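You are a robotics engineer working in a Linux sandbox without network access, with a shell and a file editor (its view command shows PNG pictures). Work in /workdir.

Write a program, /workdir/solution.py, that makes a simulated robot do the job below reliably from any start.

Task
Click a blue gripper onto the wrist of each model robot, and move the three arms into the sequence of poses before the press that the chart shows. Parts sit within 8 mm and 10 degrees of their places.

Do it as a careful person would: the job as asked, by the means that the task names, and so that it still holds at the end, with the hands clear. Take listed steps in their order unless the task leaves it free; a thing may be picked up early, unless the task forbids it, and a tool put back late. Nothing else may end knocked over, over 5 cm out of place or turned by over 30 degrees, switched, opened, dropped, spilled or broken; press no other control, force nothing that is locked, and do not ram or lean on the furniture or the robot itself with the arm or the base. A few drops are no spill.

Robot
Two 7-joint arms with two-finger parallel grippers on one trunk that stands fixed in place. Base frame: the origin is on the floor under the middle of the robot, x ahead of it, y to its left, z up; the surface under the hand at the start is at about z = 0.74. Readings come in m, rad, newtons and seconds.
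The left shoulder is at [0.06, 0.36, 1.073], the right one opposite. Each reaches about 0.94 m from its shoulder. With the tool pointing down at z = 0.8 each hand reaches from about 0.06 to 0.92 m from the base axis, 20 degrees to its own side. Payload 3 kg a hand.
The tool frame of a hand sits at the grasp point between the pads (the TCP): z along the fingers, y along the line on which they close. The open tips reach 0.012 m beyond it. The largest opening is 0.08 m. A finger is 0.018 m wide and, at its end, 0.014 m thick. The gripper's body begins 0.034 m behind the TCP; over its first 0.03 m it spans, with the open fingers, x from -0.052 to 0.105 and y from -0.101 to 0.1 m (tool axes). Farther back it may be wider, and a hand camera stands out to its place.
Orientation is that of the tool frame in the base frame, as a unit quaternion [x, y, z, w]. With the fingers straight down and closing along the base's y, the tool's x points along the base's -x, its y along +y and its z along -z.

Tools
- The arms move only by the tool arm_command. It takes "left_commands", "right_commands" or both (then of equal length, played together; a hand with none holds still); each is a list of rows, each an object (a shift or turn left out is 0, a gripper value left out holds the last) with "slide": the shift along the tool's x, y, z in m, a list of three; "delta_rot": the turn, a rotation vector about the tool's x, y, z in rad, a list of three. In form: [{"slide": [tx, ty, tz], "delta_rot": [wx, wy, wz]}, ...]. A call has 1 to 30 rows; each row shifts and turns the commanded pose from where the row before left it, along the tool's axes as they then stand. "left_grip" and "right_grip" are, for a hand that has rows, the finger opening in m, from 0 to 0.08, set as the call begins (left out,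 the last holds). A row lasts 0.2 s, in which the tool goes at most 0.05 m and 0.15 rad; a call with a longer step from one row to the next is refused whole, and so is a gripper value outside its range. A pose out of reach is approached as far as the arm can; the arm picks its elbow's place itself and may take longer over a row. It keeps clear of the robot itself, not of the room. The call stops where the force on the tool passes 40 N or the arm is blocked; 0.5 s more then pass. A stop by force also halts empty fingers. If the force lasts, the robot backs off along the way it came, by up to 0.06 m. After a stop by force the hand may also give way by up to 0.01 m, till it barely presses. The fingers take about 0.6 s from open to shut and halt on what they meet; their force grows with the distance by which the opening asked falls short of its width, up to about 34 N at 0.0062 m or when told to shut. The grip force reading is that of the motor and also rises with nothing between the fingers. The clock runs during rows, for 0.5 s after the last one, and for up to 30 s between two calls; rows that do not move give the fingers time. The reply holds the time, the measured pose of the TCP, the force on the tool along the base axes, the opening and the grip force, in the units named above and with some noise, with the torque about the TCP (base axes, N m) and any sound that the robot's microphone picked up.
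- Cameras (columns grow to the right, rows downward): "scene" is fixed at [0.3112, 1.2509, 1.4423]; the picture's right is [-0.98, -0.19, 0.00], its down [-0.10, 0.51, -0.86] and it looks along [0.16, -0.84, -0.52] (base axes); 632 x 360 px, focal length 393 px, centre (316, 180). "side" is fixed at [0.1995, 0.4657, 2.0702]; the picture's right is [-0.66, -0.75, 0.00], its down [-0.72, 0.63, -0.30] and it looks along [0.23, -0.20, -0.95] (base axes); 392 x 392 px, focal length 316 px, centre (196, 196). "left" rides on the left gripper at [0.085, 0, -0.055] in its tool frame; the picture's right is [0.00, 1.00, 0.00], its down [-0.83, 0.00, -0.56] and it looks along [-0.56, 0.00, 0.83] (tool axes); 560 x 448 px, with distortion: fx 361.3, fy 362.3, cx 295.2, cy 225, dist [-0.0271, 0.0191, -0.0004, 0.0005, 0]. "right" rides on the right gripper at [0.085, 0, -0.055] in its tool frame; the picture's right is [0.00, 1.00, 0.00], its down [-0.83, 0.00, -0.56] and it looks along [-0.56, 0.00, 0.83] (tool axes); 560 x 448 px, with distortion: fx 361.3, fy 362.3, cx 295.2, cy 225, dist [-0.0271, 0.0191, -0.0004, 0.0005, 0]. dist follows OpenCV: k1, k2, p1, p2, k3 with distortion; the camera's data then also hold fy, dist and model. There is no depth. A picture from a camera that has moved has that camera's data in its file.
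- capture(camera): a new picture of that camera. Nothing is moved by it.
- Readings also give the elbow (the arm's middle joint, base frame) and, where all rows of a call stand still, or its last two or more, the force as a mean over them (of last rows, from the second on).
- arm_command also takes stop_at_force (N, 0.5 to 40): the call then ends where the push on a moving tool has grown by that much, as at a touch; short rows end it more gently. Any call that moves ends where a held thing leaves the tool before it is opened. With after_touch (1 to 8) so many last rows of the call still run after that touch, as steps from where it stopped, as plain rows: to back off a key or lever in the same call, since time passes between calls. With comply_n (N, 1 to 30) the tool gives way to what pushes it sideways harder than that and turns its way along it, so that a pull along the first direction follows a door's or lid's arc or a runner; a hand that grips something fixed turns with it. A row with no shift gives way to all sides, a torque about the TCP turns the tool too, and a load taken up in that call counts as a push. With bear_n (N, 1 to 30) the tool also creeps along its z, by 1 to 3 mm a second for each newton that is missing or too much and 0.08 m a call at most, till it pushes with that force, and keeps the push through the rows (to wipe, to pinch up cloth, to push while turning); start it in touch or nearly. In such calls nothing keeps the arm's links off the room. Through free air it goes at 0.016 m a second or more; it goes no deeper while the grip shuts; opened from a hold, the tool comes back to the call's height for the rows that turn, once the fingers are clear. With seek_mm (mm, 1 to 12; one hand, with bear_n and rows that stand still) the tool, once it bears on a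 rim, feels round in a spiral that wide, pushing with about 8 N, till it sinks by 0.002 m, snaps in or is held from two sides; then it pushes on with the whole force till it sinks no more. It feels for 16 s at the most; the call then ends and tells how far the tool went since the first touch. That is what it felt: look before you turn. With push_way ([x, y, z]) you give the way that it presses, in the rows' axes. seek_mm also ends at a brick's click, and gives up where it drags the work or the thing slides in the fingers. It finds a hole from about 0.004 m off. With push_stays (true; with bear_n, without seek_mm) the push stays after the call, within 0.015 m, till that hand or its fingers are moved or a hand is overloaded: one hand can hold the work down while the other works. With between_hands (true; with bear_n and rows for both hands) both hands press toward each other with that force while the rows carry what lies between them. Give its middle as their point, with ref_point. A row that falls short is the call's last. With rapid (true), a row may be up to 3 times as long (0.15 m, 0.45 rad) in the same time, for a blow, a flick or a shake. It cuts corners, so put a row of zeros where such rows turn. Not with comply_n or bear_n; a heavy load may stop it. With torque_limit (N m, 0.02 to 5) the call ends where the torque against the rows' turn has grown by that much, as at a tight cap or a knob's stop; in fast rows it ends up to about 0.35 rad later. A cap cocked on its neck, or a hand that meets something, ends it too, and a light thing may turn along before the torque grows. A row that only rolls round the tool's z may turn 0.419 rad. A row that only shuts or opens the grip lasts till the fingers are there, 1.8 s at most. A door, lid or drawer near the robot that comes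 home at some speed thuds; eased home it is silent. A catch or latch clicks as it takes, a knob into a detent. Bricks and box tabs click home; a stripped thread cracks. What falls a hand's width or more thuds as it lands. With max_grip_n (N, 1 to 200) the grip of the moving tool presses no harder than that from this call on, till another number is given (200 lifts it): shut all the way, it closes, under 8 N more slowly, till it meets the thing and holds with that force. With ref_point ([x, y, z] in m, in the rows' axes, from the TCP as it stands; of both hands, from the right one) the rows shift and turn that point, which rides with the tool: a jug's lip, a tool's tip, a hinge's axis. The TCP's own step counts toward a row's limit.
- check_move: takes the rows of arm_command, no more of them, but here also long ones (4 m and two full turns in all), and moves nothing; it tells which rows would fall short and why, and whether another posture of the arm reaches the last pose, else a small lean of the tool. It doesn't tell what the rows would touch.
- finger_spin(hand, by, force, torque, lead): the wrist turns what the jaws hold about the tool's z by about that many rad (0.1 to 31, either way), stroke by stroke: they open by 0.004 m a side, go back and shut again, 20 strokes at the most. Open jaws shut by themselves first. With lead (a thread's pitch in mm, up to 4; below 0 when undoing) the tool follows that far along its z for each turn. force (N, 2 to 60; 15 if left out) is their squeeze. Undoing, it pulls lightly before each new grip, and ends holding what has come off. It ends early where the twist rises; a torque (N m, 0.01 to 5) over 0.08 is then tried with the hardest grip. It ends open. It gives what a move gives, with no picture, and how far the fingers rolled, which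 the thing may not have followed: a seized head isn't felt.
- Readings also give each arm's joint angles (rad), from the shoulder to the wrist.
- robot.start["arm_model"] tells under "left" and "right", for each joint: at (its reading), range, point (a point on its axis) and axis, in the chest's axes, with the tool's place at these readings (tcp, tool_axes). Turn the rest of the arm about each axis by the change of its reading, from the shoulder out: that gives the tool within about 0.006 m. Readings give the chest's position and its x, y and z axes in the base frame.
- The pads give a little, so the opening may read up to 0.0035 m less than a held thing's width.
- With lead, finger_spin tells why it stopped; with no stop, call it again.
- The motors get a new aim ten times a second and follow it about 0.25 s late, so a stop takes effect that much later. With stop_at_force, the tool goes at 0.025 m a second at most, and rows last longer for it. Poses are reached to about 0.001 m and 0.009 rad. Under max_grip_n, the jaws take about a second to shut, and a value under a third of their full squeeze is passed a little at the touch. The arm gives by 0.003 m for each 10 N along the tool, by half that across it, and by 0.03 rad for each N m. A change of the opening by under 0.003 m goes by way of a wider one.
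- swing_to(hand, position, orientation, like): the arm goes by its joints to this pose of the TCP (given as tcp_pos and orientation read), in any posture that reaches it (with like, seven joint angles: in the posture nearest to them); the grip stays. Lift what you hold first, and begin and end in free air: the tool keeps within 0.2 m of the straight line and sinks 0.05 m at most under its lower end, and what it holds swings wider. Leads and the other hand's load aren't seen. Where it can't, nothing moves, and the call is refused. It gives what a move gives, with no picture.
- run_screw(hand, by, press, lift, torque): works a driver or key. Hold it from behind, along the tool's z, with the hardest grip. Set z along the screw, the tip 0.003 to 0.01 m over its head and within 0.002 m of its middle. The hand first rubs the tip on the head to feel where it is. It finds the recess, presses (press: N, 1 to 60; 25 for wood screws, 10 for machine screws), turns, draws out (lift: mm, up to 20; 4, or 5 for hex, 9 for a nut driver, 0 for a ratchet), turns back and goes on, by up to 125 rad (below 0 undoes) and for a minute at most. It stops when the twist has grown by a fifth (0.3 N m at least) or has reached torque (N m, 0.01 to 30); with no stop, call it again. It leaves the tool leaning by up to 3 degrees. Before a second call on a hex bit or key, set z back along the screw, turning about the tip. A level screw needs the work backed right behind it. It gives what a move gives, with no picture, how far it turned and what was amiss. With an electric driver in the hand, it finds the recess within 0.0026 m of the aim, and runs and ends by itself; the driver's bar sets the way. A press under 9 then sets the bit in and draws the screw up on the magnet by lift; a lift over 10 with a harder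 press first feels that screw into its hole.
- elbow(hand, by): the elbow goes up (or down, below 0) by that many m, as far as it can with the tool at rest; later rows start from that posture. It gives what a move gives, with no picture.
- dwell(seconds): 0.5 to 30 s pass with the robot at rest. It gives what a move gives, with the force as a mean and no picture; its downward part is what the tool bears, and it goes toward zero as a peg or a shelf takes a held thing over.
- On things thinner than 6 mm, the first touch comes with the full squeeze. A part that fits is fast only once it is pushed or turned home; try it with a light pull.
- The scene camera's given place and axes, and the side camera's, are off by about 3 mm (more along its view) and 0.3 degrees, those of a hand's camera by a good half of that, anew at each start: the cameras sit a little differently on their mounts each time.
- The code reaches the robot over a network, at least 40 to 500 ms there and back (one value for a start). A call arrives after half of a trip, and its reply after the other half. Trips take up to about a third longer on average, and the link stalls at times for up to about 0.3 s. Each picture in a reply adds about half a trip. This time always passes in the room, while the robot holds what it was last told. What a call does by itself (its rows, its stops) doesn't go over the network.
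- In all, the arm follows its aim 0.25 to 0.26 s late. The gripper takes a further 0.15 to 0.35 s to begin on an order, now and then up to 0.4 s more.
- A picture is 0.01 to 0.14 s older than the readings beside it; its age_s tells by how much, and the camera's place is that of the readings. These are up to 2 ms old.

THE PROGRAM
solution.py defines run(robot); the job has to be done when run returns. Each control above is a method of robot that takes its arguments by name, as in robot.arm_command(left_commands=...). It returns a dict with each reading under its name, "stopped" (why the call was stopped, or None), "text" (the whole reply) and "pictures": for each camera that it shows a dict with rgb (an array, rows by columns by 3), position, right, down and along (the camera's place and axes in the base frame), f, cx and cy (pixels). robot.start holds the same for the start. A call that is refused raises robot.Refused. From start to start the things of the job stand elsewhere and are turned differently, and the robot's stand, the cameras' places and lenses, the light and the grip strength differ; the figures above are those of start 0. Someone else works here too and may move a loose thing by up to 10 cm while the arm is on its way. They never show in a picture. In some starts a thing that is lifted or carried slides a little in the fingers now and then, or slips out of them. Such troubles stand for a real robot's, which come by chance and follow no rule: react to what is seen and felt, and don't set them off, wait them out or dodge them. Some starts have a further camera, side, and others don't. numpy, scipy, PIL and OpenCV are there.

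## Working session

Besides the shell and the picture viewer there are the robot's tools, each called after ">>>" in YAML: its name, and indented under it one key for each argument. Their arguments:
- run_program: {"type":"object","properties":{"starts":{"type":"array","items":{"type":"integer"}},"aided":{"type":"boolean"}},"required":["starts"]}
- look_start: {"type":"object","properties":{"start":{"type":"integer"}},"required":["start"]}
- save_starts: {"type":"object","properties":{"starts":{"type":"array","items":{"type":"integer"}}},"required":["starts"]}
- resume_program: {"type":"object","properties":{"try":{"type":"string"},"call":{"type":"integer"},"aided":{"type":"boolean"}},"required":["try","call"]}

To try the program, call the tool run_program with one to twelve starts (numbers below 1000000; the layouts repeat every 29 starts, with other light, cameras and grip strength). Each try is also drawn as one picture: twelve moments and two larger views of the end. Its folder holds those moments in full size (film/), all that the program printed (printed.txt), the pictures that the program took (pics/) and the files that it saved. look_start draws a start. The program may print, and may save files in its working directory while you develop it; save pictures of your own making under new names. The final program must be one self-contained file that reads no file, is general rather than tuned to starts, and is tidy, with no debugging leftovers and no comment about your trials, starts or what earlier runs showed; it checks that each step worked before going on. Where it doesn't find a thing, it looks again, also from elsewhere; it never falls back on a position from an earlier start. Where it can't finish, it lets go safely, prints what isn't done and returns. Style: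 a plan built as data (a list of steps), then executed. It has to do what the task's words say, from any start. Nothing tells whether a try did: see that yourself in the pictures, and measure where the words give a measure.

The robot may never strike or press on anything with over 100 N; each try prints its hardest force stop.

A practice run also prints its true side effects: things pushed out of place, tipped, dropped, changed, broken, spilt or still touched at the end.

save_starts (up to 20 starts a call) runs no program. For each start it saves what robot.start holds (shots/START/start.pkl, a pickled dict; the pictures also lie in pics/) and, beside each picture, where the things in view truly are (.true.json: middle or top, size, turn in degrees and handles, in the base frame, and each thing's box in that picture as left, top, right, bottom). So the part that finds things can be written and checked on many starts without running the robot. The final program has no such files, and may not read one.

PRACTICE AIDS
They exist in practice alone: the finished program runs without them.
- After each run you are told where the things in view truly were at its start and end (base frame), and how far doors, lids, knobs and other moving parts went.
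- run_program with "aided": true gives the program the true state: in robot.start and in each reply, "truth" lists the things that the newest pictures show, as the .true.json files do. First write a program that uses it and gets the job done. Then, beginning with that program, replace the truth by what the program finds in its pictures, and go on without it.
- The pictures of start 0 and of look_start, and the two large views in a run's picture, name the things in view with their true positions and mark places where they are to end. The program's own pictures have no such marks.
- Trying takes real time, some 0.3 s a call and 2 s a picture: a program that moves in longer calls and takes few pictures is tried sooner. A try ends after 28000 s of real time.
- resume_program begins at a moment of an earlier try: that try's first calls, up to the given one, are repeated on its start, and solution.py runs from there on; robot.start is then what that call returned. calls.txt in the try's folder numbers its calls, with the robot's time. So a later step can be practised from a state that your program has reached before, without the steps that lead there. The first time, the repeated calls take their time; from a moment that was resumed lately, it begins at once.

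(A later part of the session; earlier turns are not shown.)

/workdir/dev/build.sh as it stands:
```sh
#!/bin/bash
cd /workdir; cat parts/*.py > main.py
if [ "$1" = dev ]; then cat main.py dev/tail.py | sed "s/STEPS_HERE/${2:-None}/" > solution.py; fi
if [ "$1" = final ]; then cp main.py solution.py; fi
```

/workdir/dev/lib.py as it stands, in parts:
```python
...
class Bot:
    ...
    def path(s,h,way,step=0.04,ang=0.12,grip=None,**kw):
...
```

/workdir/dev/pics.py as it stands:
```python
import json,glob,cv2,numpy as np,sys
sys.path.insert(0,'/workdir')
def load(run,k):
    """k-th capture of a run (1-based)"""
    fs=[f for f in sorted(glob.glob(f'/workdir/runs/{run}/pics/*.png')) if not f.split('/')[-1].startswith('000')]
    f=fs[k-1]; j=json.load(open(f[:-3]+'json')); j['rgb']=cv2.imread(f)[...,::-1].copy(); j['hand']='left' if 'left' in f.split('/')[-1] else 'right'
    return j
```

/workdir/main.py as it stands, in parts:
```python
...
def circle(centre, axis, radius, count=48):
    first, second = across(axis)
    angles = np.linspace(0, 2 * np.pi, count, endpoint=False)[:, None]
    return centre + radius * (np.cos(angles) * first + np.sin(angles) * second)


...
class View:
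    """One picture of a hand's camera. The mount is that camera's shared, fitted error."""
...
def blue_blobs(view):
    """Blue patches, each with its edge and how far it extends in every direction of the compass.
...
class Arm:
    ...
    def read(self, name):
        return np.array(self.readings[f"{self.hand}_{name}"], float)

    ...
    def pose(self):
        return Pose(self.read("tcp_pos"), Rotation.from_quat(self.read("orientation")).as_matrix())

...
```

>>> run_program:
  starts: [1009,3]
  aided: true

```text
start 1009: the program ran to its end; ended at 330 s after 182 calls; force stops 0; side effects: none; picture: runs/022_start1009/film.png
truly, at the start (base frame, m): blue model gripper middle [0.399, -0.181, 0.753], turned 36.0 degrees; blue model gripper middle [0.596, -0.225, 0.753], turned -134.0 degrees; blue model gripper middle [0.465, -0.097, 0.753], turned -128.0 degrees; right model robot wrist middle [0.57, 0.015, 0.932], turned to -90.0 degrees (shut -90.0, open 90.0); middle model robot wrist middle [0.57, 0.215, 0.932], turned to -90.0 degrees (shut -90.0, open 90.0); right model robot forearm middle [0.495, 0.015, 0.923], turned to 135.0 degrees (shut 45.0, open 135.0); middle model robot forearm middle [0.495, 0.215, 0.923], turned to 135.0 degrees (shut 45.0, open 135.0); right model robot upper arm middle [0.521, 0.015, 0.867], turned to -45.0 degrees (shut -45.0, open 45.0); middle model robot upper arm middle [0.521, 0.215, 0.867], turned to -45.0 degrees (shut -45.0, open 45.0); right model robot turret middle [0.547, 0.015, 0.8], turned to -0.0 degrees (shut -90.0, open 90.0); middle model robot turret middle [0.547, 0.215, 0.8], turned to -0.0 degrees (shut -90.0, open 90.0); left model robot wrist middle [0.57, 0.415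, 0.932], turned to -90.0 degrees (shut -90.0, open 90.0); brown sample box lid flap middle [0.54, -0.393, 0.741], turned to 0.0 degrees (shut 90.0, open 0.0); left model robot forearm middle [0.495, 0.415, 0.923], turned to 135.0 degrees (shut 45.0, open 135.0); brown sample box lid middle [0.54, -0.492, 0.741], turned to 0.0 degrees (shut 90.0, open 0.0); brown sample box right lid wing middle [0.634, -0.489, 0.741], turned to 0.0 degrees (shut 90.0, open 0.0)
truly, at the end (base frame, m): blue model gripper middle [0.571, 0.215, 0.961], turned 36.0 degrees; blue model gripper middle [0.571, 0.015, 0.961], turned -135.0 degrees; blue model gripper middle [0.57, 0.415, 0.961], turned -128.0 degrees; left model robot forearm middle [0.495, 0.415, 0.923], turned to 135.0 degrees (shut 45.0, open 135.0); left model robot wrist middle [0.57, 0.415, 0.932], turned to -90.0 degrees (shut -90.0, open 90.0); left model robot upper arm middle [0.521, 0.415, 0.867], turned to -44.9 degrees (shut -45.0, open 45.0); brown sample box left lid wing middle [0.446, -0.489, 0.741], turned to 0.0 degrees (shut 90.0, open 0.0)
truly, parts that move: right model robot wrist turns from -90 (shut) to 90 (open) degrees: -90 at the start, -90 to -89.7 on the way, -89.7 at the end; middle model robot wrist turns from -90 (shut) to 90 (open) degrees: -90 at the start, -90 to -88.5 on the way, -90 at the end; right model robot forearm turns from 45 (shut) to 135 (open) degrees: 135 at the start, 135 to 135 on the way, 135 at the end; middle model robot forearm turns from 45 (shut) to 135 (open) degrees: 135 at the start, 134.8 to 135 on the way, 135 at the end; right model robot upper arm turns from -45 (shut) to 45 (open) degrees: -45 at the start, -45 to -44.5 on the way, -44.6 at the end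; middle model robot upper arm turns from -45 (shut) to 45 (open) degrees: -45 at the start, -45 to -44.8 on the way, -44.8 at the end; right model robot turret turns from -90 (shut) to 90 (open) degrees: -0 at the start, -0 to 0.7 on the way, 0.3 at the end; middle model robot turret turns from -90 (shut) to 90 (open) degrees: -0 at the start, -0 to 0.8 on the way, 0.1 at the end
Gripper for A: test.
All three models carry a blue gripper and stand as the chart shows.

start 3: the program ran to its end; ended at 382 s after 227 calls; force stops 0; side effects: none; picture: runs/022_start3/film.png
truly, at the start (base frame, m): blue model gripper middle [0.7, -0.113, 0.753], turned -177.0 degrees; blue model gripper middle [0.453, -0.027, 0.753], turned -138.0 degrees; blue model gripper middle [0.563, -0.212, 0.753], turned -39.0 degrees; middle model robot forearm middle [0.545, 0.215, 0.923], turned to 135.0 degrees (shut 45.0, open 135.0); middle model robot wrist middle [0.62, 0.215, 0.932], turned to -90.0 degrees (shut -90.0, open 90.0); right model robot forearm middle [0.545, 0.015, 0.923], turned to 135.0 degrees (shut 45.0, open 135.0); right model robot wrist middle [0.62, 0.015, 0.932], turned to -90.0 degrees (shut -90.0, open 90.0); middle model robot upper arm middle [0.571, 0.215, 0.867], turned to -45.0 degrees (shut -45.0, open 45.0); right model robot upper arm middle [0.571, 0.015, 0.867], turned to -45.0 degrees (shut -45.0, open 45.0); left model robot forearm middle [0.545, 0.415, 0.923], turned to 135.0 degrees (shut 45.0, open 135.0); left model robot wrist middle [0.62, 0.415, 0.932], turned to -90.0 degrees (shut -90.0, open 90.0); middle model robot turret middle [0.597, 0.215, 0.8], turned to -0.0 degrees (shut -90.0, open 90.0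); right model robot turret middle [0.597, 0.015, 0.8], turned to -0.0 degrees (shut -90.0, open 90.0); left model robot upper arm middle [0.571, 0.415, 0.867], turned to -45.0 degrees (shut -45.0, open 45.0); left model robot turret middle [0.597, 0.415, 0.8], turned to -0.0 degrees (shut -90.0, open 90.0)
truly, at the end (base frame, m): blue model gripper middle [0.62, 0.015, 0.961], turned -175.0 degrees; blue model gripper middle [0.621, 0.215, 0.961], turned -138.0 degrees; blue model gripper middle [0.621, 0.415, 0.961], turned -42.0 degrees; left model robot forearm middle [0.545, 0.415, 0.923], turned to 135.0 degrees (shut 45.0, open 135.0); left model robot wrist middle [0.62, 0.415, 0.932], turned to -90.0 degrees (shut -90.0, open 90.0); left model robot upper arm middle [0.571, 0.415, 0.867], turned to -44.8 degrees (shut -45.0, open 45.0)
truly, parts that move: middle model robot forearm turns from 45 (shut) to 135 (open) degrees: 135 at the start, 135 to 135 on the way, 135 at the end; middle model robot wrist turns from -90 (shut) to 90 (open) degrees: -90 at the start, -90 to -89.2 on the way, -89.8 at the end; right model robot forearm turns from 45 (shut) to 135 (open) degrees: 135 at the start, 135 to 135 on the way, 135 at the end; right model robot wrist turns from -90 (shut) to 90 (open) degrees: -90 at the start, -90 to -89.3 on the way, -90 at the end; middle model robot upper arm turns from -45 (shut) to 45 (open) degrees: -45 at the start, -45 to -44.6 on the way, -44.6 at the end; right model robot upper arm turns from -45 (shut) to 45 (open) degrees: -45 at the start, -45 to -44.9 on the way, -45 at the end; left model robot forearm turns from 45 (shut) to 135 (open) degrees: 135 at the start, 135 to 135 on the way, 135 at the end; left model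 robot wrist turns from -90 (shut) to 90 (open) degrees: -90 at the start, -90 to -89.9 on the way, -90 at the end
Gripper for A: test.
All three models carry a blue gripper and stand as the chart shows.
```

```bash
cd /workdir; for r in runs/022*; do echo == $r; grep -v "see pic" $r/log.txt | sed 's/the commanded pose.*measured one//; s/"[a-z]* joints allow[^"]*",//' | cut -c1-230 | head -60; done
```

```text
== runs/022_start1009
[33 t52] cell [0.5497 0.215  0.    ] yaw -0.16 loose [array([ 0.4643, -0.0967,  0.7565]), array([ 0.3985, -0.1805,  0.7565]), array([ 0.5939, -0.2244,  0.7565])] [('left', array([ 0.2, -2. ,  3. , -3.4, -0.7,  4.8])), ('right', ar
[46 t82]    left 1 rows [ 0.4643 -0.0971  0.7563] F [-0.4 -0.7  0.2] o 0.0388  
[47 t84] picked left
[49 t85] in hand pic 11 left [ 0.1 -0.  -0.3] tilt 0.1 est-true [0.1 0.4 0.3] tilt 0
[55 t97] in hand pic 12 left [ 0.4 -0.  -0.7] tilt 0.5 est-true [-0.1  0.2  0.3] tilt 0
[59 t102] TEST let go over the pin
[59 t102] TROUBLE in click_on test
[78 t133]    left 11 rows [0.5704 0.4154 0.9866] F [-0.1  0.2  0. ] o 0.01 stopped in row 10 (left hand): the force on the tool changed by as much as was asked; the commanded pose now l ['heard: snap']
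[80 t138] press_fallen A {'A'}
[90 t156] measure A pic 16 [  0.1 -45.  135.2 -90. ] [-0.1, -44.9, 135.0, -90.0]
[112 t197]    left 1 rows [ 0.3981 -0.182   0.7563] F [0.4 0.  0. ] o 0.0391  
[114 t201] picked left
[116 t202] held fit NONE pic 20
[116 t202] in hand pic 20 left [0. 0. 0.] tilt 0.8 est-true [-0.8  0.2 -0.3] tilt 1
[122 t213] in hand pic 21 left [-0.3 -0.  -0.4] tilt -0.4 est-true [-0.7 -0.3  0.3] tilt 1
[122 t213] TEST 2.3 mm off
[126 t220]    left 10 rows [0.5707 0.2153 0.9644] F [ 0.8 -1.6 -1.3] o 0.0391 stopped in row 9 (left hand): the force on the tool changed by as much as was asked; the commanded pose now li ['heard: snap']
[128 t224] clicked B left
[138 t246] measure B pic 23 [  0.1 -44.7 134.8 -90.5] [0.1, -44.8, 135.0, -90.0]
[152 t272]    left 1 rows [ 0.5956 -0.2249  0.7569] F [-0.1  0.4 -1.2] o 0.0383  
[153 t273] picked left
[155 t274] in hand pic 26 left [ 0.6 -0.  -0.2] tilt -0.1 est-true [0.2 1.1 0.9] tilt 0
[162 t284] in hand pic 27 left [-0.1 -0.   0.2] tilt -0.0 est-true [-0.1  0.4 -0.1] tilt 0
[162 t284] TEST 4.7 mm off
[166 t291]    left 10 rows [0.5743 0.017  0.9735] F [-0.1  0.2  0.9] o 0.0383 stopped in row 5 (left hand): the force on the tool changed by as much as was asked; the commanded pose now li 
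[168 t300] SEEK stopped in row 3 (left hand): it sank and bears again, or is held from two sides; ']
[168 t300]    left 3 rows [0.5715 0.0157 0.9643] F [ 0.5 -1.4  0.8] o 0.0382 stopped in row 3 (left hand): it sank and bears again, or is held from two sides; the commanded pose is now th ['the left tool went since the first touch
[170 t304] clicked C left
[180 t324] measure C pic 29 [  0.3 -44.3 134.9 -90.1] [0.3, -44.6, 135.0, -89.7]
[182 t330] end cpu 24
== runs/022_start3
[33 t47] cell [0.6001 0.2151 0.    ] yaw -0.11 loose [array([ 0.5622, -0.2131,  0.7565]), array([ 0.453 , -0.0273,  0.7565]), array([ 0.6995, -0.1138,  0.7565])] [('left', array([ 1.3, -0.3,  2.3, -2.4,  1.5,  4.4])), ('right', ar
[47 t77]    left 1 rows [ 0.5641 -0.2121  0.7561] F [ 0.2  0.  -0.4] o 0.0388  
[48 t79] picked left
[50 t80] in hand pic 11 left [ 1.1  0.  -1. ] tilt -0.0 est-true [-0.4 -0.9  0.5] tilt 0
[56 t92] in hand pic 12 left [ 1.1  0.  -1. ] tilt -0.1 est-true [-0.4 -0.8  0.2] tilt 0
[60 t96] TEST let go over the pin
[60 t96] TROUBLE in click_on test
[77 t119]    left 10 rows [0.6216 0.4156 0.9863] F [0.1 0.4 0.4] o 0.0093 stopped in row 10 (left hand): the force on the tool changed by as much as was asked; the commanded pose now l ['heard: snap']
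[79 t123] press_fallen A {'A'}
[81 t131] swing left like off 0.15 []
[86 t139] swing left like off 0.13 []
[89 t141] measure A pic 16 [ -0.1 -44.9 135.1 -89.8] [-0.0, -44.8, 135.0, -90.0]
[108 t181]    left 1 rows [ 0.4543 -0.0264  0.7572] F [ 0.3  0.7 -0.1] o 0.0395  
[109 t183] picked left
[111 t184] in hand pic 20 left [-0.1  0.  -0.4] tilt 22.9 est-true [0.3 0.2 1.1] tilt 0
[118 t194] in hand pic 21 left [-0.9  0.   0.2] tilt 23.1 est-true [0.1 0.1 0.5] tilt 0
[118 t194] TEST 2.3 mm off
[122 t200]    left 10 rows [0.6225 0.2161 0.9739] F [-0.5 -0.6 -0.5] o 0.0395 stopped in row 6 (left hand): the force on the tool changed by as much as was asked; the commanded pose now li 
[124 t203] SEEK stopped in row 3 (left hand): it sank and bears again, or is held from two sides; ']
[124 t203]    left 3 rows [0.6225 0.2149 0.9652] F [-0.7 -1.   0.5] o 0.0388 stopped in row 3 (left hand): it sank and bears again, or is held from two sides; the commanded pose is now th ['the left tool went since the first touch
[126 t207] clicked B left
[136 t228] measure B pic 23 [  0.4 -44.3 134.9 -90.1] [0.4, -44.6, 135.0, -89.8]
[152 t257]    right 1 rows [ 0.7006 -0.1134  0.7572] F [-0.5 -0.4  0.9] o 0.0393  
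[153 t259] picked right
[155 t260] in hand pic 26 right [ 2.9 -0.  -1.3] tilt -0.9 est-true [-1.9  0.   2.4] tilt 1
[162 t268] in hand pic 27 right [ 1.5 -0.  -0.7] tilt 0.0 est-true [-0.9  0.3  1.6] tilt 1
[169 t274] in hand pic 28 right [ 1.3 -0.  -0.6] tilt 0.2 est-true [-0.8 -0.2  1.1] tilt 1
[169 t274] TEST 4.7 mm off
[173 t280]    right 11 rows [0.6262 0.0173 0.9738] F [ 0.6  0.  -0.3] o 0.0393 stopped in row 6 (right hand): the force on the tool changed by as much as was asked; the commanded pose now l 
[175 t298] SEEK None [ 'the right tool went since the first touch: [0.0022, 0.0002, -0.0029]']
[175 t298]    right 3 rows [0.629  0.0173 0.971 ] F [-0.3 -6.3  5. ] o 0.0388  ['the right tool went since the first touch: [0.0022, 0.0002, -0.0029]']
[176 t300] CANNOT click C right
[178 t301] in hand pic 29 right [ 2.7 -0.  -1.3] tilt -25.0 est-true [-2.6  0.2  2. ] tilt 22
[185 t318] put down right lean -25
[203 t345]    right 1 rows [ 0.6413 -0.205   0.7569] F [-0.1  0.4  0. ] o 0.0393  
[204 t347] picked right
[206 t348] in hand pic 33 right [ 1.1 -0.  -1.1] tilt -0.5 est-true [ 0.4 -1.2  1.1] tilt 1
[211 t354] in hand pic 34 right [ 1.1 -0.  -1.1] tilt -0.3 est-true [-0.3 -1.3  0.9] tilt 1
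[215 t361]    right 10 rows [0.6203 0.0157 0.9646] F [ 0.5 -1.8  1.1] o 0.0393 stopped in row 10 (right hand): the force on the tool changed by as much as was asked; the commanded pose now  ['heard: snap']
[217 t365] clicked C right
[225 t376] measure C pic 36 [  0.3 -44.9 135.1 -89.8] [0.3, -45.0, 135.0, -90.0]
[227 t382] end cpu 44
```

```bash
cd /workdir; python3 - <<'E'
import sys; sys.path.insert(0,'dev')
from pics import load
import cv2, numpy as np
from main import *
j=load('022_start1009',20); v=View(j,j['hand'],np.zeros(6)); im=j['rgb'][...,::-1].copy()
o=im.copy()
for b in blue_blobs(v):
    print(b.middle,b.area)
    for p in b.edge: cv2.circle(o,tuple(np.rint(p).astype(int)),1,(0,0,255),-1)
cv2.imwrite('v/m.png',np.hstack([im,o]))
E
```

```text
[274.1164216  396.05798877] 9246
```

View /workdir/v/m.png

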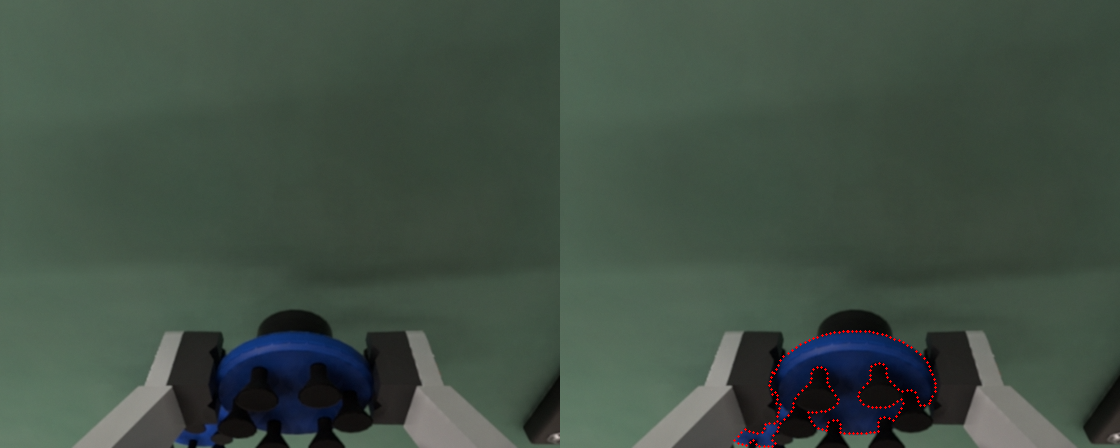

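```bash
cd /workdir; dev/build.sh dev; cat > dev/summ.py <<'E'
import sys,glob,re
for r in sorted(glob.glob(f'/workdir/runs/{sys.argv[1]}_*')):
    L=open(r+'/log.txt').read().split('\n'); print('==',r.split('/')[-1], L[-2][:40])
    last={}
    for l in L:
        m=re.search(r'measure (\w) pic \d+ (\[.*?\]) (\[.*\])',l)
        if m: last[m[1]]=m[3]
        if re.search(r'TROUBLE|SEEK|CANNOT|REFUSED|NONE|check |SLIP|put down|picked None',l): print('  ',re.sub(r'the commanded pose.*|\[".*','',l)[:170])
    F=[max(abs(float(x)) for x in m[1].split()) for l in L for m in [re.search(r'F \[(.*?)\]',l)] if m]
    print('   final',last,'strokes',sum('] stroke' in l for l in L),'maxF',max(F))
E
```

```text
(no output)
```

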